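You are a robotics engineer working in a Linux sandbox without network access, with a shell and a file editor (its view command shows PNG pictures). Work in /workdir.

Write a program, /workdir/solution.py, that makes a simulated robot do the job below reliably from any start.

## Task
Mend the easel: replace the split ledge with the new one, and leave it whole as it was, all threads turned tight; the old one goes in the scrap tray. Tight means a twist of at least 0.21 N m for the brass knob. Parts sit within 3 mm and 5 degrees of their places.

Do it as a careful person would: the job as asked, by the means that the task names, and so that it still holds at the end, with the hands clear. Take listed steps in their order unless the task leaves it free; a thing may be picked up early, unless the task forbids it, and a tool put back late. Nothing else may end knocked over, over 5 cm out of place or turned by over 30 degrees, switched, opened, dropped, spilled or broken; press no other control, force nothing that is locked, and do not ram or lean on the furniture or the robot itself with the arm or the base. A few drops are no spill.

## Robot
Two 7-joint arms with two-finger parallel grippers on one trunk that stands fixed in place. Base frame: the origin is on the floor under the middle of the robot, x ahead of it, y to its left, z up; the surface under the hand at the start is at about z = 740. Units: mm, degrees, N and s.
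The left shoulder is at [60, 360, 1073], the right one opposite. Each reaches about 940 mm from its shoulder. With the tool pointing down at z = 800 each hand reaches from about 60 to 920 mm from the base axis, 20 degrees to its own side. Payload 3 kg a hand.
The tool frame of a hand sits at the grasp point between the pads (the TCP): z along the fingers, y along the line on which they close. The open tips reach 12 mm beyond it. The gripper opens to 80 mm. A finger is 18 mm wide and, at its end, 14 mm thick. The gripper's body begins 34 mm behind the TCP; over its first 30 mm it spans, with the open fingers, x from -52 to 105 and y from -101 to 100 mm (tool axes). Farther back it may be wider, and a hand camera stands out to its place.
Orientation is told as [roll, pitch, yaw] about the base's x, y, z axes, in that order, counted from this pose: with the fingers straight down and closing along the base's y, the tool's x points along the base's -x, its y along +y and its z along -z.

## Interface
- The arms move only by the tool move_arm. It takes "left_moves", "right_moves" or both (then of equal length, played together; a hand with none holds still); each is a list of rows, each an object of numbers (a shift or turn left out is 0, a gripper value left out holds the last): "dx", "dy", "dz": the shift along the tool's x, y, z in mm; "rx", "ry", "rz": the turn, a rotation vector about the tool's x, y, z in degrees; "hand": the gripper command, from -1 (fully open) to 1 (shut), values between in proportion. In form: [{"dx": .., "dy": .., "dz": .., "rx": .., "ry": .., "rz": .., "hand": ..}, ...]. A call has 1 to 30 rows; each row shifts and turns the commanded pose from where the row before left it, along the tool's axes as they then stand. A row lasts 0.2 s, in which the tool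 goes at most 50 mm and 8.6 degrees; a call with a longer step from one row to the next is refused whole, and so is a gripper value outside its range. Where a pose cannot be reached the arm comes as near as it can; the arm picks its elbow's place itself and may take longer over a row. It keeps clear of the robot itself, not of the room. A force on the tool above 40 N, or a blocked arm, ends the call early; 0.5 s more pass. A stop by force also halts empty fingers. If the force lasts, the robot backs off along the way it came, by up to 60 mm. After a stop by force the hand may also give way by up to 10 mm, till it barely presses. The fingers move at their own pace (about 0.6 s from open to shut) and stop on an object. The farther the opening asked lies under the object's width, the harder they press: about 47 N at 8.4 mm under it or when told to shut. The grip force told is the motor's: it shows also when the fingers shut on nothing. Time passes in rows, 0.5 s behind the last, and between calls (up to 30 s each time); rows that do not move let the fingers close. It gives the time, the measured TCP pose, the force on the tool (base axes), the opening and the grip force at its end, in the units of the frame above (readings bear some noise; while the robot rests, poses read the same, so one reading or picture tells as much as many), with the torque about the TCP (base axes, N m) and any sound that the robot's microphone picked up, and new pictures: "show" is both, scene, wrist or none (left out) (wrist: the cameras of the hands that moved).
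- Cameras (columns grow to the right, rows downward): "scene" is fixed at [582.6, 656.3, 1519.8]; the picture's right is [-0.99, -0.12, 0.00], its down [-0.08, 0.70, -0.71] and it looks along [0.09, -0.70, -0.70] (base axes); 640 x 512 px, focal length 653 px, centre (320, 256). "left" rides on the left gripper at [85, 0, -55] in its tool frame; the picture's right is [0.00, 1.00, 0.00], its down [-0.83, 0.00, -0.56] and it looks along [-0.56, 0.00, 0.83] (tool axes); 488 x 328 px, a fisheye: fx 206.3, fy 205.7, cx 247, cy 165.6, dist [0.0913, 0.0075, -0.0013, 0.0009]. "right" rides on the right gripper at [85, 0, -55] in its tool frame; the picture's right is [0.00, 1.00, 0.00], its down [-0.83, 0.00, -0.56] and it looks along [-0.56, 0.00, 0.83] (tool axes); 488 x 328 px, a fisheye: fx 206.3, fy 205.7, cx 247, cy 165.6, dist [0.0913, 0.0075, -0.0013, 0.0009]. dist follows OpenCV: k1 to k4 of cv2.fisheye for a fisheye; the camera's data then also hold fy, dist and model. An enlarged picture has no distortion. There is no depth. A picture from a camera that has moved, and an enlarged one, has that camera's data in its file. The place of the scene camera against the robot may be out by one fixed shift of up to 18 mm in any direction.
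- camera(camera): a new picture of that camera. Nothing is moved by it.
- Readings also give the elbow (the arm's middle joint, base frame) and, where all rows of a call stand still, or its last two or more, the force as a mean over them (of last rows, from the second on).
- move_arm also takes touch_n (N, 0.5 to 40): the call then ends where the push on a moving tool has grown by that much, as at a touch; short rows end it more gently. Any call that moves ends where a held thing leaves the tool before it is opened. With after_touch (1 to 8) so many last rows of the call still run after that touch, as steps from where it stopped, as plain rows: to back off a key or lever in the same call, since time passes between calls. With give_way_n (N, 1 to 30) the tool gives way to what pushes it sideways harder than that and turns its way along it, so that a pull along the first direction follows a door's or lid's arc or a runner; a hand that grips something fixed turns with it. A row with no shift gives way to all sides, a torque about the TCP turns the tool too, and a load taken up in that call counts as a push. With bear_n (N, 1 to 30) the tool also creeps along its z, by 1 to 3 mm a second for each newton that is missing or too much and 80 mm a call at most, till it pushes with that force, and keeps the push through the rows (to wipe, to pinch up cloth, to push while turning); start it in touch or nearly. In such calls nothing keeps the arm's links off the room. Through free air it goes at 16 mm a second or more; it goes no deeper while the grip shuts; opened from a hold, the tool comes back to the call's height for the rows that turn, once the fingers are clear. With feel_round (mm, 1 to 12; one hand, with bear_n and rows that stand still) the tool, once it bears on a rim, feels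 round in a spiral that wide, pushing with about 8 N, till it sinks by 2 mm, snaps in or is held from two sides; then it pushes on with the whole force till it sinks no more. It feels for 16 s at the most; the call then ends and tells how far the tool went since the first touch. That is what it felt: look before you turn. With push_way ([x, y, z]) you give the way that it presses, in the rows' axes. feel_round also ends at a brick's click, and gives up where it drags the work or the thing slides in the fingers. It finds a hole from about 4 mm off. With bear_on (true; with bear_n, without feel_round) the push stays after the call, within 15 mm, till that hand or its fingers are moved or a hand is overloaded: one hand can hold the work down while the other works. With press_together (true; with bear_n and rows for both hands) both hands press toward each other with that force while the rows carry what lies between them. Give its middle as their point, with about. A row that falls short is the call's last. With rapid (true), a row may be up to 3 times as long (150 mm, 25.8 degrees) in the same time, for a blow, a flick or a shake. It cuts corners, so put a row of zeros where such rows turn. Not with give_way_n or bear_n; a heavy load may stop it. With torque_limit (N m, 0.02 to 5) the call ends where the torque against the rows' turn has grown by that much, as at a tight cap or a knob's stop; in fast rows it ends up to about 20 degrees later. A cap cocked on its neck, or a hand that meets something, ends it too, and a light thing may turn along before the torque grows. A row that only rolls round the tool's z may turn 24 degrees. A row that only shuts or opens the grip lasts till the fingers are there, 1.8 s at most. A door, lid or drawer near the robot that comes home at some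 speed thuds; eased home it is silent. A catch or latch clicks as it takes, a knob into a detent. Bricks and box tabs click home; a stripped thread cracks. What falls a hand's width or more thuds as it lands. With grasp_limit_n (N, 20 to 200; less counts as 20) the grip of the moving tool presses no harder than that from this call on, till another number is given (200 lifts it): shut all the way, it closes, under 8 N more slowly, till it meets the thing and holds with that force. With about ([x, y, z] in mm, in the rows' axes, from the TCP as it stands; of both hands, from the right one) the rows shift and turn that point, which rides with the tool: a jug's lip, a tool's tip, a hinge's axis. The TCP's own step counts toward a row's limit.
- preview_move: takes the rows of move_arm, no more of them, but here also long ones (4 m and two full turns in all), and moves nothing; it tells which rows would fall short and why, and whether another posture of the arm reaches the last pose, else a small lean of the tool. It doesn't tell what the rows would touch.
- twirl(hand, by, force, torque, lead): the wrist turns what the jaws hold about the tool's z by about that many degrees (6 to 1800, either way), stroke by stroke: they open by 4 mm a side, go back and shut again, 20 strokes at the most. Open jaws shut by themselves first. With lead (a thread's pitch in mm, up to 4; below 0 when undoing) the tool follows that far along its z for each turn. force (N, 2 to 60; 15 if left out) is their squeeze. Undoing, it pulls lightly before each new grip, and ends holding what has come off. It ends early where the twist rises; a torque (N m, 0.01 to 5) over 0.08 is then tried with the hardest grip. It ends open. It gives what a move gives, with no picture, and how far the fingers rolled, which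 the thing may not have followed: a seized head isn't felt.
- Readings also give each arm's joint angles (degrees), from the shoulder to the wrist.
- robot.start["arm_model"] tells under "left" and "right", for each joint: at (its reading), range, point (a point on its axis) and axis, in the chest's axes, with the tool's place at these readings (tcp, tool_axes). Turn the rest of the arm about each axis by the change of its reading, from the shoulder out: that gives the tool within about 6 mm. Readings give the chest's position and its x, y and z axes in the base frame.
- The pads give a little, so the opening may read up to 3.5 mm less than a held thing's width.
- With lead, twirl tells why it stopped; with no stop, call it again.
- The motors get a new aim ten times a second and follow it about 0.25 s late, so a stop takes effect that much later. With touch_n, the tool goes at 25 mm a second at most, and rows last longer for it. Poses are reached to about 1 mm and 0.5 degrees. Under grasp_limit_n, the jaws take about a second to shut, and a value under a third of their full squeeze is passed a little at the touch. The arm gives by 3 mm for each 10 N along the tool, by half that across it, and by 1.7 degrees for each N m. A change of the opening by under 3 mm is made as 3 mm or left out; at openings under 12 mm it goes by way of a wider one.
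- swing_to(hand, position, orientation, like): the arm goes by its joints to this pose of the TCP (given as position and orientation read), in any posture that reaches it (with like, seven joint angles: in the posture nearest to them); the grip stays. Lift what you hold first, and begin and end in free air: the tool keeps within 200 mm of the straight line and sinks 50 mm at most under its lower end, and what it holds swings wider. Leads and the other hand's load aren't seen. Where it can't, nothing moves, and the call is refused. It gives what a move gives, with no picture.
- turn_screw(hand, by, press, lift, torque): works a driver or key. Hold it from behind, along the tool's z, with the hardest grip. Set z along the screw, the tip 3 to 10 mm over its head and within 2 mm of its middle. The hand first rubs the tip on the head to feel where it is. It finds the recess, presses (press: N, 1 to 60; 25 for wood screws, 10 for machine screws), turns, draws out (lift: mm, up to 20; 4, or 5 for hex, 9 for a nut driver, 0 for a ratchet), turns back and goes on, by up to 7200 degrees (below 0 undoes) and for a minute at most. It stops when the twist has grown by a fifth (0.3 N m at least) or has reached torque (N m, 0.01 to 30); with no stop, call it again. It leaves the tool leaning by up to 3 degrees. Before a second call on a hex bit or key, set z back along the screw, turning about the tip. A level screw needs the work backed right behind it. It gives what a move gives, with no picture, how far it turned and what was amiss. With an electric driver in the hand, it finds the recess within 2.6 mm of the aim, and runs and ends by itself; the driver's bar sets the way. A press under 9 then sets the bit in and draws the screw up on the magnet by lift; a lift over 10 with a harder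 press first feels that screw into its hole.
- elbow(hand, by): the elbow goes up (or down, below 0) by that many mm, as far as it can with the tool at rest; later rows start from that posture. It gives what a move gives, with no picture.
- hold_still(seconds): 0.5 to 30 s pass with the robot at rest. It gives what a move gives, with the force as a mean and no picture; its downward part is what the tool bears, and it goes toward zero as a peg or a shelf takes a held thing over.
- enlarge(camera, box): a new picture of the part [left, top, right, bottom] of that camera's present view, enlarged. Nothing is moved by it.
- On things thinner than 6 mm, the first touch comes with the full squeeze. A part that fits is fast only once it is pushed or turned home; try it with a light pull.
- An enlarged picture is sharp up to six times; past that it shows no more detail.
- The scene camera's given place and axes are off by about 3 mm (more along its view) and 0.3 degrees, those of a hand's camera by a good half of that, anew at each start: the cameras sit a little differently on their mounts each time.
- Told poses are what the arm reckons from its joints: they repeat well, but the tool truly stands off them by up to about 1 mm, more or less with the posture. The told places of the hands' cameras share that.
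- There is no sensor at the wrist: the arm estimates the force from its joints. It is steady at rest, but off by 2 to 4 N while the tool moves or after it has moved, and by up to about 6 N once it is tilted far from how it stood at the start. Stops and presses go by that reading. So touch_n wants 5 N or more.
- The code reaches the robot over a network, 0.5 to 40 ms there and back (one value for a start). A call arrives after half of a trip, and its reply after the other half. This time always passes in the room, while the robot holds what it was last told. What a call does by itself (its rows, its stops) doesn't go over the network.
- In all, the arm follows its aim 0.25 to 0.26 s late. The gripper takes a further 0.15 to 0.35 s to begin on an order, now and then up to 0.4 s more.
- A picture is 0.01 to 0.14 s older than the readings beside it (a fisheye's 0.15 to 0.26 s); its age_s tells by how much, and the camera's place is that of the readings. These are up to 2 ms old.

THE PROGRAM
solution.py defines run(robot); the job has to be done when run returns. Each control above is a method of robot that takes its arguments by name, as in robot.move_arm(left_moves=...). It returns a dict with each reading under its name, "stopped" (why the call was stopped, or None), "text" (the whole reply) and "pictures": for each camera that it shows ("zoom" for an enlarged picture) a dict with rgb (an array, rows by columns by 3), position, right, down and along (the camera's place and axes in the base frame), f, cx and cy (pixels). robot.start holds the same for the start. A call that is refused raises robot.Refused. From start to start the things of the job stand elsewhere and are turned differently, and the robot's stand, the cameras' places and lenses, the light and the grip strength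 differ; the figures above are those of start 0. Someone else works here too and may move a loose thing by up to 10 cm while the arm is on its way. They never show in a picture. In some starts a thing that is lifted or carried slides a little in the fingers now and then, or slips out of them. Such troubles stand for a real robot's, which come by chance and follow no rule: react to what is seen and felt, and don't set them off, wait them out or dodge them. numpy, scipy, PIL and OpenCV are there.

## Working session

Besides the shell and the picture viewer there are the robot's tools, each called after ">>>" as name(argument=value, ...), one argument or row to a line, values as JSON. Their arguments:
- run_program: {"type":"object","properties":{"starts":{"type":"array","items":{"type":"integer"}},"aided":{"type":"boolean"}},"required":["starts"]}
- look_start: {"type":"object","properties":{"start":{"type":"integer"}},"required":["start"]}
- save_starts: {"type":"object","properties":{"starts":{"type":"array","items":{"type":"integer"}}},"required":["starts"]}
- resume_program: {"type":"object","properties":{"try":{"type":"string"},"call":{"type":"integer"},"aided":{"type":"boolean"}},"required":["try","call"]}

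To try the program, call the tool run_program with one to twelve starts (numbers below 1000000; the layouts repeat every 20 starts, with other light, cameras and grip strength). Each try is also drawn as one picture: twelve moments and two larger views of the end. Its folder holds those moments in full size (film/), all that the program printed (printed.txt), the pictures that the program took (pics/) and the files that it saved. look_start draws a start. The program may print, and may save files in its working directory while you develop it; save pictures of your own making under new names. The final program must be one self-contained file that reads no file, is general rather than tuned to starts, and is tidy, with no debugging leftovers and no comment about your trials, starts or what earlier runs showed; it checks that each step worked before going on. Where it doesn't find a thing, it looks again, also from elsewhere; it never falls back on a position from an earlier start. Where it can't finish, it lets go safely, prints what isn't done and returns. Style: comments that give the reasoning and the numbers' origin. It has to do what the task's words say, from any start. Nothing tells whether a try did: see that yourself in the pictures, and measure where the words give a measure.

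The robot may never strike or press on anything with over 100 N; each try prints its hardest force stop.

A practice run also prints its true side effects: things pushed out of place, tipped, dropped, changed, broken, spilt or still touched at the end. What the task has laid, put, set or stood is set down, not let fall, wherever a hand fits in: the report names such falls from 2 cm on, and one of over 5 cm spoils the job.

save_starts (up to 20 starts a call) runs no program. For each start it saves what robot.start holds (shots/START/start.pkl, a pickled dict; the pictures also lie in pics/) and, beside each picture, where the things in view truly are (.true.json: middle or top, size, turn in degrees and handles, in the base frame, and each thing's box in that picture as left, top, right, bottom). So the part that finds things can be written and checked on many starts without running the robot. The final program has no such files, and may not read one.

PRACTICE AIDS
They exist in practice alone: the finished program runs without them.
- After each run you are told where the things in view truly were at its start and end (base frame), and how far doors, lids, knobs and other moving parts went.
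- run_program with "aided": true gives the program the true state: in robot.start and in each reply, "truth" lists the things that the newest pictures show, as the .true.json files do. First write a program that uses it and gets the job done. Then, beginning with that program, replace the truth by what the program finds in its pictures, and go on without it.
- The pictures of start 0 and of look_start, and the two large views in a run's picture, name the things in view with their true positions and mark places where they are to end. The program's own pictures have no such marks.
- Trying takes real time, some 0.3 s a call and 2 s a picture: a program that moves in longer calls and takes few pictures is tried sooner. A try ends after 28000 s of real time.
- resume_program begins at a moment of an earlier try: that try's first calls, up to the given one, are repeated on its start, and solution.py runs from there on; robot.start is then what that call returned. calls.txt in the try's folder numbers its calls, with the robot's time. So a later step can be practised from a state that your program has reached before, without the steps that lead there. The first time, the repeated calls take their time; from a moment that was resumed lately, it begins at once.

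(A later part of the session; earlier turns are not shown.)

```bash
cd /workdir && sed -n 760,1100p src/50_job.py
```

```text
    def comes_off(self, arm):
        """A light pull, at which a knob that its thread holds stays put; then a longer one, to weigh it."""
        start, pulled = arm.pose[2, 3], 2.5
        arm.play([{"dz": -2.5}, {}, {}])
        if arm.pose[2, 3] - start > 1.0:
            arm.play([{"dz": -2}] * 3 + [{}])
            if not arm.laden:
                return True
            pulled += 6
        arm.play([{"dz": pulled / 3}] * 3)
        return False

    def unscrew(self, arm, knob):
        self.reach_round(arm, knob)
        for stroke in range(24):  # twice what its six turns take
            self.begin_stroke(arm, knob, -1)
            in_hand, turn = inv(arm.pose) @ knob.pose, STROKE
            if stroke % 4 == 0 and knob.seat[2, 3] < KNOB_Z + 1.5:
                # It takes the hardest grip to break it loose, and a push to keep the easel from turning.
                self.clasp(arm, knob)
                arm.play([{"dz": 2}] + [{"rz": -6}] * 8 + [{"dz": -2}])
                turn -= 48
            arm.set_fingers(LIGHT_GRIP)  # which slips harmlessly at the thread's end
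            arm.roll(-turn)
            if knob.seat[2, 3] > KNOB_Z + 4.5 or stroke > 11:
                self.clasp(arm, knob)
                if self.comes_off(arm):
                    knob.pose, knob.seat[2, 3] = arm.pose @ in_hand, KNOB_Z
                    self.lift(arm, knob)
                    return
        raise Setback(f"the {knob.name} didn't come off")

    def start_thread(self, arm, knob):
        target = self.line_up(arm, knob)
        for nudge in NUDGES:
            arm.move(shifted(target, (*nudge, 14)), pace=5)
            arm.feel_to(shifted(target, (*nudge, 1)), pace=1.5)
            # Its thread takes about 6 mm above the seat; 9 mm above, it stands on the stud's tip.
            if 3.5 < arm.pose[2, 3] - target[2, 3] < 7.7:
                break
        else:
            raise Setback(f"the {knob.name} missed its stud")
        arm.play([{"dz": 0.1, "rz": 8}] * 8, about=knob.in_hand[:3, 3].tolist())
        arm.load, knob.place, knob.pose = None, ON_EASEL, arm.pose @ knob.in_hand
        arm.open(knob.grip.opening)
        arm.move(knob.pose @ knob.grip.pose, pace=2)

    def tighten(self, arm, knob):
        """A slow stroke with the hardest grip, whose pads slip before the thread suffers; tells whether it is tight.

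        The twist wavers as the pads ride over the head's twelve corners, so it is taken as a mean of
        eight steps. The knob keeps the twist of the peaks, which is more.
        """
        def step(by):
            arm.play([{"rz": by}, {}, {}])
            return arm.read("wrist_torque")[2]
        idle = np.mean([step(2) for _ in range(6)])
        self.clasp(arm, knob)
        arm.play([{"dz": 1.5}])  # the push keeps the easel from turning
        twists, tight = [0.0], False
        while len(twists) <= 24 and not tight:
            # Shorter steps once it resists: a long slip would roll the head out from between the pads.
            twists.append(step(5 if twists[-1] > TIGHT else 7) - idle)
            tight = len(twists) > 8 and np.mean(twists[-8:]) > TIGHT
        arm.play([{"dz": -1.5}])
        return tight

    # ----- the steps -----

    def take_off(self, part):
        arm = self.arm_for(part)
        if part.place == LOST:
            self.recover(arm, part)
        if part.place == ON_EASEL and part.shape is KNOB:
            self.unscrew(arm, part)
        self.pick_squarely(arm, part)
        self.park(arm)

    def scrap(self, part):
        arm = self.arm_for(part)
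        self.pick(arm, part)
        self.find_tray(arm)
        # The ledge and the open fingers in its middle, whichever way round suits the wrist.
        laid = lying(part.shape, part.rest if part.grip.lie is None else part.grip.lie)
        spots = [self.tray @ pose(yaw=yaw) @ pose((4, 0, 4)) @ laid for yaw in (0, 180)]
        self.set_down(arm, min(spots, key=lambda T: abs(arm.roll_at(T @ inv(part.in_hand)))))
        self.find(arm, part)
        points = apply(inv(self.tray) @ part.pose, part.shape.points)
        if (np.abs(points[:, :2]) > TRAY.high[:2]).any() or points[:, 2].min() > 10:
            raise Setback(f"the {part.name} didn't end in the tray")

    def line_up(self, arm, part):
        """Measures easel and held part in the same camera, and returns the tool's pose at the seat."""
        self.pick_squarely(arm, part)
        height = STUD_TOP + PASS_OVER + part.grip.pose[2, 3] - part.shape.low[2]
        # In front of the easel's foot, so that a long part doesn't hide the rods.
        view = self.see_easel(arm, (0, part.seat[1, 3], height) if part.shape is KNOB else (-100, 0, height))
        if arm.load is None:
            raise Setback("the easel had shifted")
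        # The parts have play on the rods, so the last word on where to aim comes from the rods alone.
        view.blockers += [(shape, self.easel @ seat, 1.0) for shape, seat in self.assembly()[2:]]
        T, share = refine(alone(RODS), self.easel, [view], SLIDING, (1.3, 0.9, 0.7))
        if share > FAIR and norm((T - self.easel)[:3, 3]) < 1.5:
            self.easel = T
        measured = self.see_load(arm)
        target = self.easel @ part.seat @ inv(part.in_hand)
        room = gap([hand_at(target, part.grip.opening)], self.things())
        if not measured or not arm.suits(target) or room < LEAST_ROOM:
            self.park(arm)
            raise Setback(f"the {part.name} sat badly in the fingers")
        return target

    def lower_onto_seat(self, arm, part):
        target = self.line_up(arm, part)
        self.go(arm, target)
        # Slowly where it first meets the groove, or the studs and the rods.
        if part is self.canvas:
            levels = [(12, 5), (4, 2)]
        else:
            levels = [(STUD_TOP + 5 - part.seat[2, 3], 5), (166 - part.seat[2, 3], 2), (6, 5)]
        for height, pace in levels:
            if height > 0 and arm.feel_to(shifted(target, (0, 0, height)), pace) > 2:
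                break
        if part is self.canvas:
            # Near the groove's back it carries the holder, whose weight lies far back, without tipping it.
            target = shifted(target, self.easel[:3, 0] * 1.0)
        arm.feel_to(shifted(target, (0, 0, -5)))
        if arm.pose[2, 3] - target[2, 3] > 2.5:  # it may have slid in the fingers on the way
            self.see_load(arm)
        short = (arm.pose @ part.in_hand - self.easel @ part.seat)[2, 3]
        if abs(short) > 2.5:
            self.draw_off(arm)
            raise Setback(f"the {part.name} stopped {short:+.0f} mm from the height of its seat")
        self.let_go(arm, ON_EASEL)

    def put_on(self, part):
        arm = self.arm_for(part)
        if part.place != ON_EASEL:
            self.lower_onto_seat(arm, part)
        off = self.check_seat(arm, part)
        # The rods hold the other parts to within 1 mm, but the canvas has 2 mm of play each way.
        if part is self.canvas and part.place == ON_EASEL and off > IN_PLACE:
            self.lower_onto_seat(arm, part)
            off = self.check_seat(arm, part)
        if part.place != ON_EASEL:
            raise Setback(f"the {part.name} didn't show in its place")
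        if part is self.canvas and off > 3:
            print(f"The canvas seems to stand {off:.1f} mm off its place.")

    def screw_on(self, knob):
        arm = self.arm_for(knob)
        if knob.place == LOST:
            self.recover(arm, knob)
        if knob.place == ON_EASEL:
            self.reach_round(arm, knob)
        else:
            self.start_thread(arm, knob)
        for stroke in range(24):
            self.begin_stroke(arm, knob, 1)
            height = knob.seat[2, 3] - KNOB_Z
            if height > 0.7 and stroke < 13:
                arm.set_fingers(LIGHT_GRIP)
                arm.roll(STROKE)
            elif height > 2:
                self.unscrew(arm, knob)
                raise Setback(f"the {knob.name} didn't run down its thread")
            else:
                # The torque reading wanders by 0.1 N m, so it takes two strokes in a row to be believed.
                knob.firm_strokes = knob.firm_strokes + 1 if self.tighten(arm, knob) else 0
            if knob.firm_strokes >= 2:
                arm.open(knob.grip.opening)
                self.withdraw(arm)
                return
        raise Setback(f"the {knob.name} didn't come tight")

    def back_off(self):
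        for arm in self.left, self.right:
            if arm.load is None and arm.opening < arm.opened_to - 3:  # the fingers may have closed on something
                arm.open(arm.opened_to)
            self.withdraw(arm)

    def persist(self, step, *parts):
        for tries_left in reversed(range(TRIES)):
            try:
                return step(*parts)
            except Setback as setback:
                if not tries_left:
                    raise
                print(f"Trying again: {setback}.")
                self.back_off()

    def stand_down(self):
        """Lays down what is held, and takes the hands clear."""
        for arm in self.left, self.right:
            with suppress(Setback, GiveUp):
                self.back_off()
                if arm.load:
                    self.persist(self.park, arm)

    def do(self):
        steps = [("find the things", self.survey)]
        steps += [(f"take off the {part.name}", self.take_off, part)
                  for part in (*self.knobs, self.crown, self.holder, self.canvas)]
        steps += [("lay the split ledge in the scrap tray", self.scrap, self.old)]
        steps += [(f"put on the {part.name}", self.put_on, part)
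                  for part in (self.new, self.canvas, self.holder, self.crown)]
        steps += [(f"screw the {knob.name} tight", self.screw_on, knob) for knob in self.knobs]
        steps += [("take the hand clear", lambda: self.rest(self.working))]
        for done, (_, *step) in enumerate(steps):
            try:
                self.persist(*step)
            except (Setback, GiveUp) as reason:
                self.stand_down()
                print(f"Stopped, as {reason}. Not done: {'; '.join(name for name, *_ in steps[done:])}.")
                return
        print("The easel is mended, and the split ledge lies in the scrap tray.")


def run(robot):
    Job(robot).do()
```

```bash
cd /workdir && cat src/20_parts.py && ls runs | tail -20 && grep -n "!!\|^==\|confirm" <(python3 dev/l.py 036_start108 0 2000) | cut -c1-200 | tail -70
```

```text
# ---------------------------------------------------------------------------
# The parts, measured in enlarged pictures. Each has its origin on its
# underside, midway between the rods if it has holes for them; x points to the
# easel's back and y along it.
# ---------------------------------------------------------------------------
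ROD_Y = 55.0
STUD_TOP = 193.0
KNOB_Z = 184.0  # a knob that is screwed home; its thread takes 6 mm higher
BOARD_Z = 749.0  # the 9 mm work board on a table at about 740; felt more exactly later


def both(make):
    return [make(side) for side in (-1, 1)]


def span(side, near, far):
    return sorted((side * near, side * far))


# The foot's edges are rounded, so its outline lies a little inside its 110 x 170 x 16.
FOOT = Shape(boxes=[(-59.7, 49.7, -84.7, 84.7, 0.5, 15.7)] + both(lambda s: (-32, 10, *span(s, 44, 66), 15.7, 36)),
             spacing=3.0)
# The rods are what parts are aimed at, so their outline is set closely, to weigh more in a fit.
RODS = Shape(posts=both(lambda s: (0, s * ROD_Y, 6, 36, 170.5)) + both(lambda s: (0, s * ROD_Y, 3, 172, 192.2)),
             spacing=0.8)
LEDGE = Shape(boxes=[(-35, 13, -80, 80, 0, 14), (-35, -30, -80, 80, 14, 22), (-9.5, -5, -40, 40, 14, 22)]
              + both(lambda s: (-30, -12.2, *span(s, 62.2, 80), 14, 22)),
              holes=both(lambda s: (0, s * ROD_Y, 6.9, 0, 14)))
CANVAS = Shape(boxes=[(-8, 8, -60, 60, 0, 90)])
HOLDER = Shape(boxes=[(-35, 13, -72, 72, 0, 14), (-35, -30, -45, 45, -7, 0)],
               holes=both(lambda s: (0, s * ROD_Y, 6.9, 0, 14)))
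CROWN = Shape(boxes=[(-12, 12, -72, 72, 0, 12)], holes=both(lambda s: (0, s * ROD_Y, 3.75, 0, 12)))
KNOB = Shape(posts=[(0, 0, 8, 0, 12), (0, 0, 13.8, 12, 22), (0, 0, 0.1, 24.9, 25)], spacing=1.2)  # neck, head, dome
TRAY = Shape(boxes=[(-60, 60, -115, 115, 0, 3)] + both(lambda s: (*span(s, 57, 60), -115, 115, 3, 28))
             + both(lambda s: (-57, 57, *span(s, 112, 115), 3, 28)), spacing=4.0)
LEAFLET = Shape(boxes=[(0, 1, -210, 210, 0, 297)], spacing=8.0)  # A3; it leans back by 30 degrees
LITTER = Shape(boxes=[(0, 1200, -800, 800, 0, 28)], spacing=500.0)  # as high as the tray and any lying part


@lru_cache
def hand_shape(opening, leaning=False):
    """The gripper in its tool frame: from the data sheet, and from pictures for the fingers."""
    half = opening / 2
    wrist = [(0, 0, 130, -270, -170)] if leaning else []  # its elbow-like bend may stand out to any side
    return Shape(boxes=[(-20, 20, -101, 100, -50, -34), (-32, 32, -101, 100, -100, -50),  # body
                        (-52, -30, -21, 21, -92, -45), (30, 70, -8, 8, -105, -60),  # back box, camera arm
                        (66, 105, -16, 16, -75, -36)]  # camera
                 + both(lambda s: (-9, 9, *span(s, half, half + 15), -10, 12))
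                 + both(lambda s: (-11, 11, *span(s, half + 4, half + 28), -34, -10)),
                 posts=[(0, 0, 44, -260, -112)] + wrist, spacing=6.0)


def hand_at(T, opening):
    return hand_shape(opening, tilt_of(T) < 150), T


@lru_cache
def finger_shape(opening):
    """What of the gripper can hide things from its own camera."""
    return Shape(boxes=np.delete(hand_shape(opening).boxes, [3, 4], axis=0), spacing=50.0)


032_start112
033_start107
034_start107
034_start108
034_start110
034_start112
034_start114
034_start115
034_start117
034_start119
035_start114
035_start117
036_start108
036_start114
036_start119
036_start14
036_start16
036_start2
036_start24
036_start4
1:== survey
5:== calibrate left
23:== settle_height left 
25:== find_leaflet left
27:== find_tray left
34:== recover left new ledge
54: confirm new ledge guess [33.61 154.24 1.47] [0.95 0. -79.45] -> [32.97 155.15 -0.18] [0.41 0.52 -79.64] share 0.73 borne True
55:== take_off left knob
170:== park left
172:!! park Setback('the left knob slipped out of the fingers')
173:!! take_off Setback('the left knob slipped out of the fingers')
175:== take_off left knob
176:== recover left left knob
184: confirm left knob guess [2.36 146.12 0.01] [-0.07 0.08 82.8] -> [3.16 144.77 1.1] [-0.07 0.08 82.8] share 0.00 borne True
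198: confirm left knob guess [35.74 73.68 -0.26] [0. 0. -0.5] -> [35.8 74.12 1.33] [0. 0. -0.5] share 0.00 borne True
212: confirm left knob guess [-44.19 165.93 -0.27] [0. 0. -0.5] -> [-44.35 164.1 1.42] [0. 0. -0.5] share 0.00 borne True
221: confirm left knob guess [-46.84 81.27 -0.19] [0. 0. -0.5] -> [-47.43 81.45 -5.11] [0. 0. -0.5] share 0.00 borne False
233: confirm left knob guess [33.96 49.22 -0.01] [0. 0. -0.5] -> [35.96 49.63 -0.32] [0. 0. -0.5] share 0.00 borne False
243: confirm left knob guess [83.21 142.59 7.02] [49.25 46.56 77.48] -> [85.16 144.37 3.24] [48.24 48.28 80.35] share 0.00 borne True
250: confirm left knob guess [-33.92 144.75 -0.03] [0. 0. -0.5] -> [-32.91 144.51 -7.15] [0. 0. -0.5] share 0.00 borne False
260: confirm left knob guess [-44.14 76.35 -0.02] [0. 0. -0.5] -> [-46.73 75.54 0.14] [0. 0. -0.5] share 0.00 borne True
270: confirm left knob guess [-10.54 147.75 0.16] [0. 0. -0.5] -> [-13.87 149.11 -0.27] [0. 0. -0.5] share 0.00 borne True
282: confirm left knob guess [96.68 140.28 0.01] [0. 0. -0.5] -> [96.36 140.67 0.21] [0. 0. -0.5] share 0.00 borne True
294: confirm left knob guess [-45.81 79.14 -0.16] [0. 0. -0.5] -> [-47.53 78.71 0.13] [0. 0. -0.5] share 0.00 borne True
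308: confirm left knob guess [36.07 72.81 -0.01] [0. 0. -0.5] -> [35.31 74.14 1.59] [0. 0. -0.5] share 0.00 borne True
324: confirm left knob guess [149.44 22.31 -0.52] [0. 0. -0.5] -> [158.28 28.43 5.52] [88.58 -18.69 -18.69] share 0.68 borne True
330:!! take_off Setback('the hand had no room at the left knob')
331:== take_off left knob
337:!! take_off Setback('the hand had no room at the left knob')
338:== take_off left knob
342:!! take_off Setback('the hand had no room at the left knob')
343:== take_off left knob
349:!! take_off Setback('the hand had no room at the left knob')
350:== take_off left knob
354:!! take_off Setback('the hand had no room at the left knob')
```

```bash
cd /workdir && python3 dev/l.py 036_start108 0 2000 | sed -n '160,176p;316,345p' | cut -c1-200; ls runs/036_start108 | head -20; ls runs/036_start108/film; cat src/10_geometry.py
```

```text
     fit v126 KNOB [670.74 92.19 939.68] [0. 0. -66.] share 0.89 moved [-2.02 -0.89 -1.97] (3)
 ends v126 KNOB 0.83
#127 213s l take_off/unscrew/begin_stroke [671.5 91. 959.] [0. 0.4 -155.4] F[-1.1 0.2 0.4] Tz -0.11 w46.0 g0.0 q7 -124 
#128 214s l take_off/unscrew/set_fingers [671.5 91. 959.] [-0.1 0.4 -155.9] F[-1.3 -0.3 0.5] Tz -0.12 w27.2 g17.8 q7 -125 
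#129 218s l take_off/unscrew/roll [671.4 91.2 959.1] [-0.2 -0.1 24.2] F[-1.2 -0.3 0.5] Tz 0.09 w27.2 g17.3 q7 45 
#130 219s l unscrew/clasp/set_fingers [671.4 91.2 959.1] [-0.2 0. 24.2] F[-1.2 -0.2 0.5] Tz 0.09 w27.0 g34.1 q7 45 
#131 220s l take_off/unscrew/comes_off [671.5 91.1 960.8] [-0.2 -0.1 24.2] F[-1. -0.3 -0.2] Tz 0.04 w27.0 g34.2 q7 45 
#132 221s l take_off/unscrew/comes_off [671.5 91.2 966.9] [-0.2 -0.1 24.2] F[-1.1 -0.6 -0.1] Tz -0.05 w27.0 g33.8 q7 45 
#133 222s l draw_off/feel_to/move T [671.4 91.3 968.9] [-0.2 -0.1 24.2] F[-1. -0.3 -0.4] Tz -0.02 w27.0 g34.5 q7 45 
#134 223s l withdraw/rise/move [671.6 91.3 986.] [-0.2 0. 24.2] F[-0.5 0.2 -0.4] Tz -0.11 w27.0 g34.4 q7 45 
== park left
#135 225s l go/travel/move [674. 181.2 987.1] [-0.1 0. -7.2] F[-0.1 -0.1 -0.1] Tz -0.01 w17.2 g0.1 q7 7 STOP row 5: the held thing left the tool; the commanded pose is now the measured one [
!! park Setback('the left knob slipped out of the fingers')
!! take_off Setback('the left knob slipped out of the fingers')
#136 226s l back_off/open/set_fingers [673.9 181.4 987.3] [0. 0. -7.] F[-0.6 -0.5 -0.3] Tz -0.04 w46.0 g0.1 q7 7 
== take_off left knob
== recover left left knob
     fit v231 KNOB [830.16 63.46 754.92] [88.58 -18.69 -18.69] share 0.69 moved [0. -0. 0.01] (1)
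 ends v231 KNOB 0.75
 ends v235 KNOB 0.70
     fit v231 KNOB [830.12 63.31 754.45] [88.58 -18.69 -18.69] share 0.72 moved [-0.04 -0.15 -0.47] (2)
     fit v235 KNOB [830.28 63.42 754.86] [88.58 -18.69 -18.69] share 0.68 moved [0.12 -0.04 -0.06] (1)
 ends v231 KNOB 0.35
     fit v231 KNOB [829.76 64.28 758.35] [59.42 -21.35 -35.54] share 0.32 moved [0.35 -0.23 -0.31] (1)
 ends v231 KNOB 0.23
 confirm left knob guess [149.44 22.31 -0.52] [0. 0. -0.5] -> [158.28 28.43 5.52] [88.58 -18.69 -18.69] share 0.68 borne True
#236 463s l go/travel/move [790.8 69.2 940.4] [0.2 0.4 0.4] F[-0.7 0.5 -1.4] Tz 0.02 w46.0 g0.0 q7 20 
#237 466s l go/travel/move [788.5 61.8 941.9] [-0.1 0.1 66.2] F[0. 0.3 -0.2] Tz 0.0 w46.0 g0.1 q7 84 
#238 467s l go/travel/move [788. 61.5 929.5] [-0.1 0.1 66.2] F[0.8 -0.4 0.3] Tz -0.04 w46.0 g0.1 q7 84 
     fit v239 KNOB [831.13 64.55 751.44] [88.58 -18.7 -18.7] share 0.86 moved [0.97 1.09 -3.48] (3)
 ends v239 KNOB 0.80
!! take_off Setback('the hand had no room at the left knob')
== take_off left knob
#240 468s l go/travel/move [787.7 61.6 942.3] [0. 0.1 66.2] F[0.5 -0.6 0.] Tz -0.06 w46.0 g0.0 q7 84 
#241 473s l go/travel/move [789. 62.3 943.3] [-0.1 0.4 -114.1] F[-0.5 0.5 0.5] Tz -0.01 w46.0 g0.1 q7 -89 
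#242 474s l go/travel/move [788.2 62.8 929.8] [0.2 -0.2 -114.1] F[-0.6 0.4 0.6] Tz 0.05 w46.0 g0.0 q7 -89 
     fit v243 KNOB [830.38 63.08 751.93] [88.58 -18.74 -18.74] share 0.81 moved [-0.1 0.83 2.49] (3)
 ends v243 KNOB 0.81
!! take_off Setback('the hand had no room at the left knob')
== take_off left knob
#244 476s l go/travel/move [788.4 61.2 929.7] [-0.3 0. -113.6] F[-0.8 0.3 0.4] Tz 0.02 w46.0 g0.1 q7 -88 
     fit v245 KNOB [830.06 63.02 753.07] [88.57 -18.76 -18.76] share 0.79 moved [-0.09 0.84 2.58] (3)
 ends v245 KNOB 0.76
!! take_off Setback('the hand had no room at the left knob')
== take_off left knob
#246 477s l go/travel/move [788.3 61.3 942.8] [-0.3 0. -113.6] F[-0.6 -0.7 0.3] Tz -0.07 w46.0 g0.1 q7 -88 
#247 482s l go/travel/move [788.4 61.1 943.] [-0.3 0. 66.1] F[-0.4 0.4 1.1] Tz -0.1 w46.0 g0.1 q7 84 
calls.txt
film
film.png
fits.pkl
log.txt
pics
printed.txt
solution.py
v0000.png
v0004.png
v0006.png
v0008.png
v0010.png
v0021.png
v0023.png
v0025.png
v0027.png
v0029.png
v0031.png
v0034.png
00_0s.png
01_27s.png
02_51s.png
03_76s.png
04_100s.png
05_129s.png
06_154s.png
07_195s.png
08_243s.png
09_306s.png
10_389s.png
11_484s.png
from contextlib import suppress
from functools import lru_cache
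from itertools import product

import cv2
import numpy as np
from scipy.spatial.transform import Rotation

# ---------------------------------------------------------------------------
# Poses are 4x4 matrices in mm; angles are in degrees.
# ---------------------------------------------------------------------------


def pose(at=(0, 0, 0), yaw=0.0, turn=None):
    T = np.eye(4)
    T[:3, :3] = Rotation.from_rotvec([0, 0, yaw] if turn is None else turn, degrees=True).as_matrix()
    T[:3, 3] = at
    return T


def inv(T):
    out = np.eye(4)
    out[:3, :3] = T[:3, :3].T
    out[:3, 3] = -T[:3, :3].T @ T[:3, 3]
    return out


def apply(T, points):
    return np.asarray(points, float) @ T[:3, :3].T + T[:3, 3]


def turn_of(T):
    return Rotation.from_matrix(T[:3, :3]).as_rotvec(degrees=True)


def yaw_of(T):
    """Heading of a part, from its long (y) axis."""
    return np.degrees(np.arctan2(-T[0, 1], T[1, 1]))


def tilt_of(T):
    return np.degrees(np.arccos(np.clip(T[2, 2], -1, 1)))


def wrap(angle):
    return (angle + 180) % 360 - 180


def shifted(T, by):
    return pose(by) @ T


def at_height(T, z):
    return shifted(T, (0, 0, z - T[2, 3]))


def upright(T):
    return pose(T[:3, 3], yaw_of(T))


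def norm(v):
    return np.linalg.norm(v, axis=-1)


class Shape:
    """A solid of boxes (x0, x1, y0, y1, z0, z1) and upright posts (x, y, r, z0, z1).

    Holes are given like posts and only add their rims to the outline.
    """

    def __init__(self, boxes=(), posts=(), holes=(), spacing=2.0):
        self.boxes = np.array(boxes, float).reshape(-1, 3, 2)
        self.posts = np.array(posts, float).reshape(-1, 5)
        self.spacing = spacing
        points, tangents = [], []
        for box in self.boxes:
            for axis in range(3):
                a, b = [k for k in range(3) if k != axis]
                for i in range(2):
                    for j in range(2):
                        run = self._spread(*box[axis])
                        P = np.zeros((len(run), 3))
                        P[:, axis], P[:, a], P[:, b] = run, box[a, i], box[b, j]
                        # A crease has solid in one or three of the four quarters round it.
                        solid = sum(self.contains(P + 0.05 * (s * np.eye(3)[a] + t * np.eye(3)[b]))
                                    for s in (-1, 1) for t in (-1, 1))
                        P = P[solid % 2 == 1]
                        points.append(P)
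                        tangents.append(np.tile(np.eye(3)[axis], (len(P), 1)))
        for x, y, r, z0, z1 in [*self.posts, *holes]:
            angle = self._spread(0, 2 * np.pi * r, 0.75) / r
            c, s = np.cos(angle), np.sin(angle)
            for z in (z0, z1):
                points.append(np.c_[x + r * c, y + r * s, 0 * c + z])
                tangents.append(np.c_[-s, c, 0 * c])
        self.points, self.tangents = np.vstack(points), np.vstack(tangents)
        self.low, self.high = self.points.min(0), self.points.max(0)
        self.middle = (self.low + self.high) / 2
        self.blocks = [*self.boxes, *(np.array([(x - r, x + r), (y - r, y + r), (z0, z1)])
                                      for x, y, r, z0, z1 in self.posts)]

    def _spread(self, start, end, density=1.0):
        n = max(1, int((end - start) / (self.spacing * density)))
        return start + (np.arange(n) + 0.5) * (end - start) / n

    def lowest(self, T):
        return apply(T, self.points)[:, 2].min()

    def contains(self, P, depth=0.0):
        """1 for the points that lie deeper than that in a box or post, else 0."""
        inside = np.zeros(len(P), bool)
        for box in self.boxes:
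            inside |= ((P > box[:, 0] + depth) & (P < box[:, 1] - depth)).all(1)
        for x, y, r, z0, z1 in self.posts:
            inside |= (norm(P[:, :2] - (x, y)) < r - depth) & (P[:, 2] > z0 + depth) & (P[:, 2] < z1 - depth)
        return inside.astype(int)

    def distance(self, P):
        """Least distance from any of the points to the solid (0 inside)."""
        gaps = [norm(np.maximum(np.maximum(box[:, 0] - P, P - box[:, 1]), 0)).min() for box in self.boxes]
        for x, y, r, z0, z1 in self.posts:
            radial = np.maximum(norm(P[:, :2] - (x, y)) - r, 0)
            gaps.append(np.hypot(radial, np.maximum(np.maximum(z0 - P[:, 2], P[:, 2] - z1), 0)).min())
        return min(gaps)

    def hides(self, P, eye, margin):
        """Which of the points the solid, grown by the margin, hides from the eye."""
        ray = eye - P
        ray = np.where(np.abs(ray) < 1e-9, 1e-9, ray)
        hidden = np.zeros(len(P), bool)
        for box in self.boxes:
            t0, t1 = (box[:, 0] - margin - P) / ray, (box[:, 1] + margin - P) / ray
            hidden |= np.maximum(np.minimum(t0, t1).max(1), 0) < np.minimum(np.maximum(t0, t1).min(1), 1)
        for x, y, r, z0, z1 in self.posts:
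            offset = P[:, :2] - (x, y)
            a = (ray[:, :2] ** 2).sum(1)
            b = (offset * ray[:, :2]).sum(1)
            square = b * b - a * ((offset ** 2).sum(1) - (r + margin) ** 2)
            root = np.sqrt(np.maximum(square, 0))
            t0, t1 = (z0 - margin - P[:, 2]) / ray[:, 2], (z1 + margin - P[:, 2]) / ray[:, 2]
            enter = np.maximum(np.maximum((-b - root) / a, np.minimum(t0, t1)), 0)
            leave = np.minimum(np.minimum((-b + root) / a, np.maximum(t0, t1)), 1)
            hidden |= (square > 0) & (enter < leave)
        return hidden

    def outline(self, eye):
        """The edge points, with their directions, that an eye at this place sees."""
        points, tangents = [self.points], [self.tangents]
        for x, y, r, z0, z1 in self.posts:
            away = eye[:2] - (x, y)
            spread = np.arccos(min(r / max(norm(away), 1e-6), 1.0))
            z = self._spread(z0, z1, 0.75)
            for angle in np.arctan2(away[1], away[0]) + np.array([-spread, spread]):
                points.append(np.c_[0 * z + x + r * np.cos(angle), 0 * z + y + r * np.sin(angle), z])
                tangents.append(np.tile([0.0, 0.0, 1.0], (len(z), 1)))
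        points, tangents = np.vstack(points), np.vstack(tangents)
        seen = ~self.hides(points, eye, -0.05)
        return points[seen], tangents[seen]


def gap(bodies, others):
    """Least distance between two lists of (shape, pose), looked at up to 60 mm."""
    least = 60.0
    for a, A in bodies:
        for b, B in others:
            between = inv(B) @ A
            if norm(apply(between, a.middle) - b.middle) < (norm(a.high - a.low) + norm(b.high - b.low)) / 2 + least:
                least = min(least, b.distance(apply(between, a.points)), a.distance(apply(inv(between), b.points)))
    return least


def rise_to_clear(points, others, margin):
    """How far the points have to rise to pass over the (shape, pose) list by the margin."""
    rise = -np.inf
    for shape, T in others:
        local, up = apply(inv(T), points), np.where(np.abs(T[2, :3]) < 1e-9, 1e-9, T[2, :3])
        for block in shape.blocks:
            t0, t1 = (block[:, 0] - margin - local) / up, (block[:, 1] + margin - local) / up
            enter, leave = np.minimum(t0, t1).max(1), np.maximum(t0, t1).min(1)
            rise = max(rise, leave[enter < leave].max(initial=-np.inf))
    return rise
```

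View /workdir/runs/036_start108/film/11_484s.png

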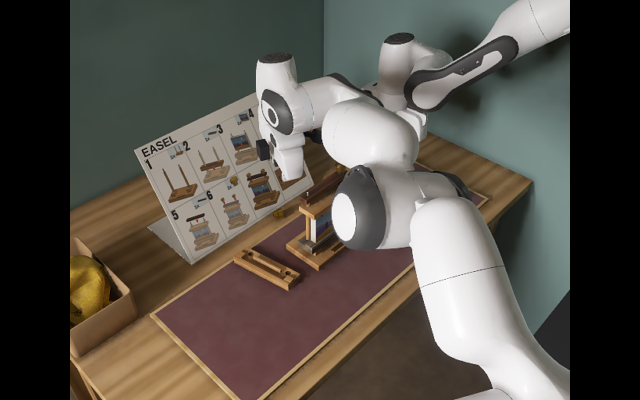

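```bash
cd /workdir && cat src/30_vision.py; cat dev/ed.py; ls dev
```

```text
# ---------------------------------------------------------------------------
# Vision: a shape is found by laying its outline over the edges in pictures.
# ---------------------------------------------------------------------------


class View:
    """One picture with its camera, and the shapes that may stand in its way."""

    def __init__(self, picture, blockers=(), correction=np.eye(4)):
        self.frame = np.eye(4)
        axes = np.column_stack([picture[k] for k in ("right", "down", "along")])
        self.frame[:3, :3] = Rotation.from_matrix(axes).as_matrix()
        self.frame[:3, 3] = picture["position"]
        self.frame = correction @ self.frame
        self.focal = np.array([picture["f"], picture.get("fy", picture["f"])])
        self.centre = np.array([picture["cx"], picture["cy"]])
        self.dist = picture["dist"] if picture.get("model") == "fisheye" else None
        self.rgb = np.asarray(picture["rgb"])
        self.size = np.array(self.rgb.shape[1::-1])
        self.blockers = list(blockers)
        self._edges = {}

    @property
    def eye(self):
        return self.frame[:3, 3]

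    def project(self, points):
        """Pixel places, with pixel i reaching from i to i + 1."""
        local = (np.asarray(points, float) - self.eye) @ self.frame[:3, :3]
        if self.dist is None:
            return self.centre + self.focal * local[..., :2] / np.maximum(local[..., 2:], 1e-3)
        radius = np.maximum(norm(local[..., :2]), 1e-9)
        angle = np.minimum(np.arctan2(radius, local[..., 2]), 1.7)
        bent = angle * (1 + sum(k * angle ** (2 * i + 2) for i, k in enumerate(self.dist)))
        return self.centre + self.focal * local[..., :2] * (bent / radius)[..., None]

    def scale(self, point):
        """Pixels to the mm at that point."""
        return self.focal[0] / norm(np.asarray(point) - self.eye)

    def shows(self, uv, border=3):
        return ((uv > border) & (uv < self.size - border)).all(-1)

    def free(self, points):
        seen = self.shows(self.project(points))
        for shape, T, margin in self.blockers:
            back = inv(T)
            seen &= ~shape.hides(apply(back, points), apply(back, self.eye), margin)
        return seen

    @staticmethod
    def sample(image, uv):
        flat = (uv.reshape(-1, 2) - 0.5).astype(np.float32)
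        count = len(flat)
        flat = np.pad(flat, ((0, -count % 1024), (0, 0))).reshape(-1, 1024, 2)
        values = cv2.remap(image, flat, None, cv2.INTER_LINEAR, borderMode=cv2.BORDER_CONSTANT)
        return values.reshape(flat.size // 2, -1)[:count].reshape(*uv.shape[:-1], -1)

    def tints(self, points):
        """Colour without brightness, as log red/green and log green/blue; not a number at hidden points."""
        r, g, b = np.log(self.sample(cv2.blur(self.rgb, (3, 3)), self.project(points)) + 20.0).T
        return np.where(self.free(points)[:, None], np.c_[r - g, g - b], np.nan)

    def edges(self, blur):
        """The colour gradient's tensor (xx, xy, yy), in units of the picture's grain."""
        blur = round(max(blur, 1.0) * 2) / 2
        if blur not in self._edges:
            # Logarithms make an edge as strong in the shade as in the light. Differences of
            # colour count double: they tell materials apart, and shadows hardly have any.
            r, g, b = cv2.split(np.log(cv2.GaussianBlur(self.rgb.astype(np.float32), (0, 0), blur) + 20))
            channels = cv2.merge([(r + g + b) / 3, 1.4 * (r - g), 1.4 * (g - b)])
            dx = cv2.Sobel(channels, cv2.CV_32F, 1, 0)
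            dy = cv2.Sobel(channels, cv2.CV_32F, 0, 1)
            tensor = cv2.merge([(dx * dx).sum(2), (dx * dy).sum(2), (dy * dy).sum(2)])
            self._edges[blur] = tensor / max(np.median(tensor[..., 0] + tensor[..., 2]), 1e-6)
        return self._edges[blur]

    def across(self, uv, normal, blur):
        """Strength of the edge at uv across the normal, and that of a line crossing it."""
        xx, xy, yy = np.moveaxis(self.sample(self.edges(blur), uv), -1, 0)
        nx, ny = normal[..., 0], normal[..., 1]
        square = np.maximum(xx * nx * nx + 2 * xy * nx * ny + yy * ny * ny, 0)
        return np.sqrt(square), np.sqrt(np.maximum(xx + yy - square, 0))

    def normals(self, points, tangents):
        uv = self.project(points)
        along = self.project(points + 0.3 * tangents) - uv
        along /= np.maximum(norm(along), 1e-9)[..., None]
        return uv, along[..., ::-1] * (-1, 1)

    def outline(self, model, T, blocked=True):
        """Visible edge points of the model (shapes with their poses in it), in the base frame."""
        placed = [(shape, T @ offset) for shape, offset in model]
        points, tangents = [], []
        for shape, at in placed:
            P, D = shape.outline(apply(inv(at), self.eye))
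            P, D = apply(at, P), D @ at[:3, :3].T
            # An edge that runs almost toward the camera has no direction in the picture.
            sight = P - self.eye
            seen = np.abs((sight * D).sum(1)) < 0.97 * norm(sight)
            if blocked:
                seen &= self.free(P)
            for other, there in placed:
                if there is not at:
                    seen &= ~other.hides(apply(inv(there), P), apply(inv(there), self.eye), -0.05)
            points.append(P[seen])
            tangents.append(D[seen])
        return np.vstack(points), np.vstack(tangents)

    def in_sight(self, model, T):
        """Whether enough of the model's outline shows for a fit to count; a few edges fit anywhere."""
        return len(self.outline(model, T)[0]) > 0.4 * len(self.outline(model, T, blocked=False)[0])


def alone(shape):
    return [(shape, np.eye(4))]


def edge_marks(view, points, tangents, reach):
    """For each outline point, where the likeliest edge within reach (mm) crosses its normal."""
    uv, normal = view.normals(points, tangents)
    pixels = np.maximum(reach * view.focal[0] / norm(points - view.eye), 2.0)
    steps = np.linspace(-1, 1, 21)
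    line = uv[:, None] + (pixels[:, None] * steps)[..., None] * normal[:, None]
    strength, crossing = view.across(line, normal[:, None], min(np.median(pixels) / 5, 2.0))
    peak = (strength[:, 1:-1] >= strength[:, :-2]) & (strength[:, 1:-1] > strength[:, 2:])
    clean = np.maximum(strength - 2 * crossing, 0)[:, 1:-1] * peak
    best = np.argmax(np.sqrt(clean) * np.exp(-steps[1:-1] ** 2), axis=1)
    row = np.arange(len(points))
    before, top, after = (strength[row, best + k] for k in range(3))
    fraction = np.clip(0.5 * (before - after) / np.minimum(before - 2 * top + after, -1e-6), -0.5, 0.5)
    offset = pixels * (steps[best + 1] + fraction * (steps[1] - steps[0]))
    weight = np.clip((clean[row, best] - 1.5) / 5, 0, 1)
    return uv + offset[:, None] * normal, normal, weight


def residuals(model, T, views, reach):
    """The visible outline points, each with the way across its edge, its distance from it (mm) and its weight."""
    found = [(np.zeros((0, 3)), np.zeros((0, 3)), np.zeros(0), np.zeros(0))]
    for view in views:
        points, tangents = view.outline(model, T)
        if len(points):
            marks, normal, weight = edge_marks(view, points, tangents, reach)
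            uv = view.project(points)
            scale = view.focal[0] / norm(points - view.eye)
            slope = np.column_stack([((view.project(points + 0.1 * axis) - uv) * normal).sum(1) / 0.1
                                     for axis in np.eye(3)]) / scale[:, None]
            found.append((points, slope, ((marks - uv) * normal).sum(1) / scale, weight))
    return [np.concatenate(column) for column in zip(*found)]


def on_edge(error, weight, reach):
    return (weight > 0.05) & (np.abs(error) < 0.6 * reach)


def refine(model, T, views, freedom, reaches=(3.0, 2.0, 1.3, 0.9, 0.9)):
    """Least-squares fit of the model's pose to the edges near its outline.

    freedom: 6 x n, the allowed motions (shift, turn) about the model's origin, in base axes.
    Returns the pose and the share of the outline that lies on an edge.
    """
    share = 0.0
    for reach in reaches:
        points, slope, error, weight = residuals(model, T, views, reach)
        if len(points) < 12:
            return T, 0.0
        A = np.hstack([slope, np.radians(np.cross(points - T[:3, 3], slope))]) @ freedom
        step = np.zeros(A.shape[1])
        for width in reach * np.array([1.0, 0.6, 0.4, 0.3, 0.3]):
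            w = weight / (1 + ((error - A @ step) / width) ** 2) ** 2
            step = np.linalg.solve(A.T @ (A * w[:, None]) + 0.3 * np.eye(len(step)), A.T @ (w * error))
        motion = freedom @ step
        T = pose(T[:3, 3] + motion[:3], turn=motion[3:]) @ shifted(T, -T[:3, 3])
        share = np.mean(on_edge(error - A @ step, weight, reach))
    return T, share


def end_share(model, T, view, reach=0.9):
    """That share among the edges which fix the model along its length; the plain share, if few of them show."""
    _, slope, error, weight = residuals(model, T, [view], reach)
    hits = on_edge(error, weight, reach)
    ends = np.abs(slope @ T[:3, 1]) > np.abs(slope @ T[:3, 0])
    return (hits[ends].sum() + 12 * hits.mean()) / (ends.sum() + 12)


FREE = np.eye(6)
UPRIGHT = FREE[:, [0, 1, 2, 5]]
SLIDING = FREE[:, [0, 1, 5]]
SHIFTING = FREE[:, [0, 1, 2]]


def search(model, start, views, reach, turns, cell=2.0, keep=5):
    """The best few poses of the model within reach (mm) of the start, at any of the turns.

    Each picture is mapped onto level planes at the heights of the model's level edges. Sliding
    the model over the table then only slides its edges in those maps, which is quick to try.
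    """
    bins = 16
    corners = np.vstack([apply(start @ offset, shape.points) for shape, offset in model])
    slide = int(np.ceil(reach / cell))
    half = slide + int(norm(corners[:, :2] - start[:2, 3]).max() / cell) + 2
    ticks = cell * np.arange(-half, half + 1)
    grid = np.stack(np.meshgrid(start[0, 3] + ticks, start[1, 3] + ticks, [0.0], indexing="ij"), -1)[:, :, 0]
    maps = {}

    def edge_map(view, level):
        if (view, level) not in maps:
            plane = grid + (0, 0, level * cell)
            uv = view.project(plane)
            du, dv = view.project(plane + (1, 0, 0)) - uv, view.project(plane + (0, 1, 0)) - uv
            xx, xy, yy = np.moveaxis(view.sample(view.edges(0.4 * cell * view.scale(start[:3, 3])), uv), -1, 0)
            layers = []
            for angle in np.arange(bins) * np.pi / bins:
                tx, ty = np.moveaxis((np.cos(angle) * du + np.sin(angle) * dv).astype(np.float32), -1, 0)
                along = np.maximum((xx * tx * tx + 2 * xy * tx * ty + yy * ty * ty) / (tx * tx + ty * ty + 1e-9), 0)
                clean = np.sqrt(np.maximum(xx + yy - along, 0)) - 3 * np.sqrt(along)
                layers.append(cv2.GaussianBlur(np.sqrt(np.clip((clean - 1.5) / 10, 0, 1)), (0, 0), 0.7))
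            # Clutter has edges every way; only what stands out from that counts.
            free = view.free(plane.reshape(-1, 3)).reshape(plane.shape[:2])
            maps[view, level] = (np.array(layers) - np.mean(layers, axis=0)) * free
        return maps[view, level]

    poses = [pose(start[:3, 3], turn) @ shifted(start, -start[:3, 3]) for turn in turns]
    scores = np.zeros((len(poses), 2 * slide + 1, 2 * slide + 1), np.float32)
    for score, T in zip(scores, poses):
        sums, counts = np.zeros((2, *score.shape), np.float32), np.zeros((2, 1, 1))
        for view in views:
            points, tangents = view.outline(model, T, blocked=False)
            level = np.flatnonzero(np.abs(tangents[:, 2]) < 0.5)
            for k in level[::max(1, len(level) // 200)]:
                i, j = np.round((points[k, :2] - start[:2, 3]) / cell).astype(int) + half - slide
                way = round(np.arctan2(tangents[k, 1], tangents[k, 0]) * bins / np.pi) % bins
                end = int(abs(tangents[k] @ T[:3, 0]) > 0.7)
                sums[end] += edge_map(view, round(points[k, 2] / cell))[way, i:i + len(score), j:j + len(score)]
                counts[end] += 1
        # Any straight edge suits a bar's sides, so the worse of sides and ends counts most.
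        mean = sums.sum(0) / max(counts.sum(), 1)
        score += mean + 2 * ((sums + 4 * mean) / (counts + 4)).min(0)
    found = []
    for _ in range(keep):
        k, i, j = np.unravel_index(np.argmax(scores), scores.shape)
        found.append(shifted(poses[k], (cell * (i - slide), cell * (j - slide), 0)))
        near = np.abs(wrap(np.array(turns) - turns[k])) < 12
        scores[near, max(i - 2, 0):i + 3, max(j - 2, 0):j + 3] = -np.inf
    return found


P='/workdir/src/20_parts.py'; V='/workdir/src/30_vision.py'; A='/workdir/src/40_arm.py'; J='/workdir/src/50_job.py'; G='/workdir/src/10_geometry.py'; T='/workdir/dev/tail.py'
def sub(path, old, new):
    s=open(path).read()
    assert s.count(old)==1, (path, old, s.count(old))
    open(path,'w').write(s.replace(old,new))
def between(path, a, b, new):
    s=open(path).read(); assert s.count(a)==1,(a,s.count(a)); i=s.index(a); j=s.index(b,i)
    open(path,'w').write(s[:i]+new+s[j:])
b1.py
b10.py
b11.py
b2.py
b3.py
b4.py
b5.py
b6.py
b7.py
b7r.py
b8.py
b9.py
build.sh
e1.py
e10.py
e11.py
e12.py
e13.py
e14.py
e15.py
e16.py
e17.py
e18.py
e19.py
e2.py
e20.py
e3.py
e4.py
e5.py
e6.py
e7.py
e8.py
e9.py
ed.py
f.py
fk.py
l.py
lib0.py
m.png
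m.py
oA.txt
oB.txt
only_survey.py
scenes0.png
scenes12.png
scenes18.png
scenes6.png
shelf.py
shelf2.py
shelf3.py
shelf4.py
st.py
t1.py
t10.py
t11.py
t12.py
t2.py
t3.py
t4.py
t5.py
t6.py
t7.py
t8.py
t9.py
tail.py
tri.py
v.py
vA.txt
vB.txt
x_drop.py
x_el2.py
x_elbow.py
x_lean.py
x_meas.py
x_off.py
x_over.py
x_rand.py
x_shelf.py
x_tight.py
x_tumble.py
```

```bash
cd /workdir && for d in runs/*/; do if [ -f $d/printed.txt ]; then n=$(grep -c "Trying again.*slipped\|Stopped.*slipped" $d/printed.txt); if [ $n -gt 0 ]; then echo "$d: $(grep -o "Trying again: the .* slipped" $d/printed.txt | sed 's/Trying again: the //; s/ slipped//' | tr '\n' ';')  => $(tail -1 $d/printed.txt | cut -c1-90)"; fi; fi; done; echo; for d in runs/036*/; do echo $d; grep -v "^rec\|twist\|off" $d/printed.txt | cut -c1-150; done
```

```text
runs/014_start14/: left knob;  => real 731 cpu 56 calls 162
runs/015_start14/: left knob;  => real 747 cpu 89 calls 384
runs/015_start4/: left knob;new ledge;canvas;  => real 925 cpu 142 calls 448
runs/021_start15/: left knob;  => real 1750 cpu 139 calls 809
runs/024_start13/: crown bar;  => real 1915 cpu 184 calls 863 offs [0.7, 1.9, 0.4, 0.3]
runs/024_start16/: split ledge;  => real 837 cpu 105 calls 370 offs None
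runs/026_start16/: split ledge;  => real 706 cpu 55 calls 382 offs [0.6]
runs/029_start1/: left knob;  => real 560 cpu 70 calls 204 offs None
runs/029_start10/: right knob;canvas;  => real 1234 cpu 138 calls 496 offs [0.4, 0.8, 0.6, 0.3, 0.2]
runs/029_start12/: left knob;  => real 1369 cpu 176 calls 566 offs [0.3, 0.6, 0.6, 0.6, inf]
runs/029_start2/: right knob;crown bar;canvas holder;split ledge;canvas holder;  => real 1451 cpu 255 calls 520 offs [inf, 0.7, 0.3, 0.2, 0.5, 0.8]
runs/029_start24/: right knob;  => real 1835 cpu 208 calls 805 offs [0.4, 1.7, 0.5, 0.6]
runs/029_start3/: crown bar;canvas holder;  => real 1008 cpu 162 calls 318 offs None
runs/029_start4/: crown bar;  => real 1201 cpu 161 calls 458 offs [1.5, 0.5, 0.5]
runs/029_start6/: canvas;  => real 783 cpu 87 calls 314 offs None
runs/029_start7/: canvas holder;canvas;split ledge;  => real 1873 cpu 187 calls 907 offs [0.3, 0.4, 1.5, 0.5]
runs/029_start8/: new ledge;canvas;  => real 1329 cpu 220 calls 496 offs [inf, 0.0, 3.0, 2.9, 3.0, inf, 3.2, 3.0, 2.8]
runs/029_start9/: new ledge;canvas holder;crown bar;  => real 1853 cpu 174 calls 876 offs [0.2, 0.4, 1.9, 1.4, 0.4, 0.1, 0.0]
runs/030_start100/: right knob;crown bar;canvas;canvas holder;crown bar;  => real 1706 cpu 161 calls 1000 offs [0.4, 0.7, 0.7]
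runs/030_start101/: left knob;right knob;split ledge;  => real 978 cpu 137 calls 540 offs None
runs/030_start102/: crown bar;split ledge;new ledge;canvas;canvas holder;crown bar;left knob;  => real 1970 cpu 221 calls 1047 offs [0.1, 1.3, 0.8]
runs/030_start103/: left knob;right knob;crown bar;canvas;  => real 1466 cpu 291 calls 714 offs [0.7]
runs/030_start105/: left knob;canvas holder;canvas;  => real 1023 cpu 166 calls 507 offs None
runs/030_start106/: right knob;crown bar;canvas holder;  => real 1443 cpu 423 calls 580 offs None
runs/034_start108/: right knob;new ledge;  => real 2514 cpu 641 calls 684 offs None
runs/034_start114/: left knob;canvas holder;split ledge;  => real 2426 cpu 602 calls 671 offs None
runs/034_start117/: right knob;right knob;canvas;  => real 2024 cpu 269 calls 711 offs [0.2]
runs/034_start119/: right knob;  => real 2586 cpu 416 calls 892 offs None
runs/035_start114/: right knob;canvas holder;right knob;right knob;  => real 2583 cpu 405 calls 1071 offs [0.2, 0.4, inf, 1.4, 0.9]
runs/035_start117/: new ledge;  => real 1819 cpu 81 calls 916 offs [0.4, 0.9, 1.2, 0.1]
runs/036_start108/: left knob;  => real 507 cpu 116 calls 251 offs None
runs/036_start114/: new ledge;  => real 913 cpu 172 calls 451 offs [inf, inf, -1.0, -1.0, -1.0]
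runs/036_start119/: new ledge;  => real 2015 cpu 170 calls 947 offs [0.1, 0.1, 0.8, 1.3]
runs/036_start14/: left knob;crown bar;  => real 1890 cpu 110 calls 955 offs [0.4, 1.0, 0.7, 0.3]
runs/036_start24/: split ledge;new ledge;  => real 1778 cpu 167 calls 848 offs [1.0, 0.3, 1.8, 0.7, 0.3]

runs/036_start108/
Trying again: the left knob slipped out of the fingers.
Trying again: the hand had no room at the left knob.
Trying again: the hand had no room at the left knob.
Trying again: the hand had no room at the left knob.
Trying again: the hand had no room at the left knob.
runs/036_start114/
Trying again: the new ledge slipped out of the fingers.
Trying again: the left arm fell short of its aim.
Trying again: the left arm fell short of its aim.
Trying again: the left arm fell short of its aim.
Trying again: the left arm fell short of its aim.
Stopped, as the left arm fell short of its aim. Not done: put on the new ledge; put on the canvas; put on the canvas holder; put on the crown bar; scr
runs/036_start119/
Trying again: the new ledge slipped out of the fingers.
Trying again: the new ledge sat badly in the fingers.
The easel is mended, and the split ledge lies in the scrap tray.
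runs/036_start14/
Trying again: the left knob slipped out of the fingers.
Trying again: the new ledge sat badly in the fingers.
Trying again: the crown bar slipped out of the fingers.
The easel is mended, and the split ledge lies in the scrap tray.
runs/036_start16/
The easel is mended, and the split ledge lies in the scrap tray.
runs/036_start2/
The easel is mended, and the split ledge lies in the scrap tray.
runs/036_start24/
Trying again: the split ledge slipped out of the fingers.
Trying again: the new ledge slipped out of the fingers.
Trying again: the new ledge sat badly in the fingers.
The easel is mended, and the split ledge lies in the scrap tray.
runs/036_start4/
The easel is mended, and the split ledge lies in the scrap tray.
```

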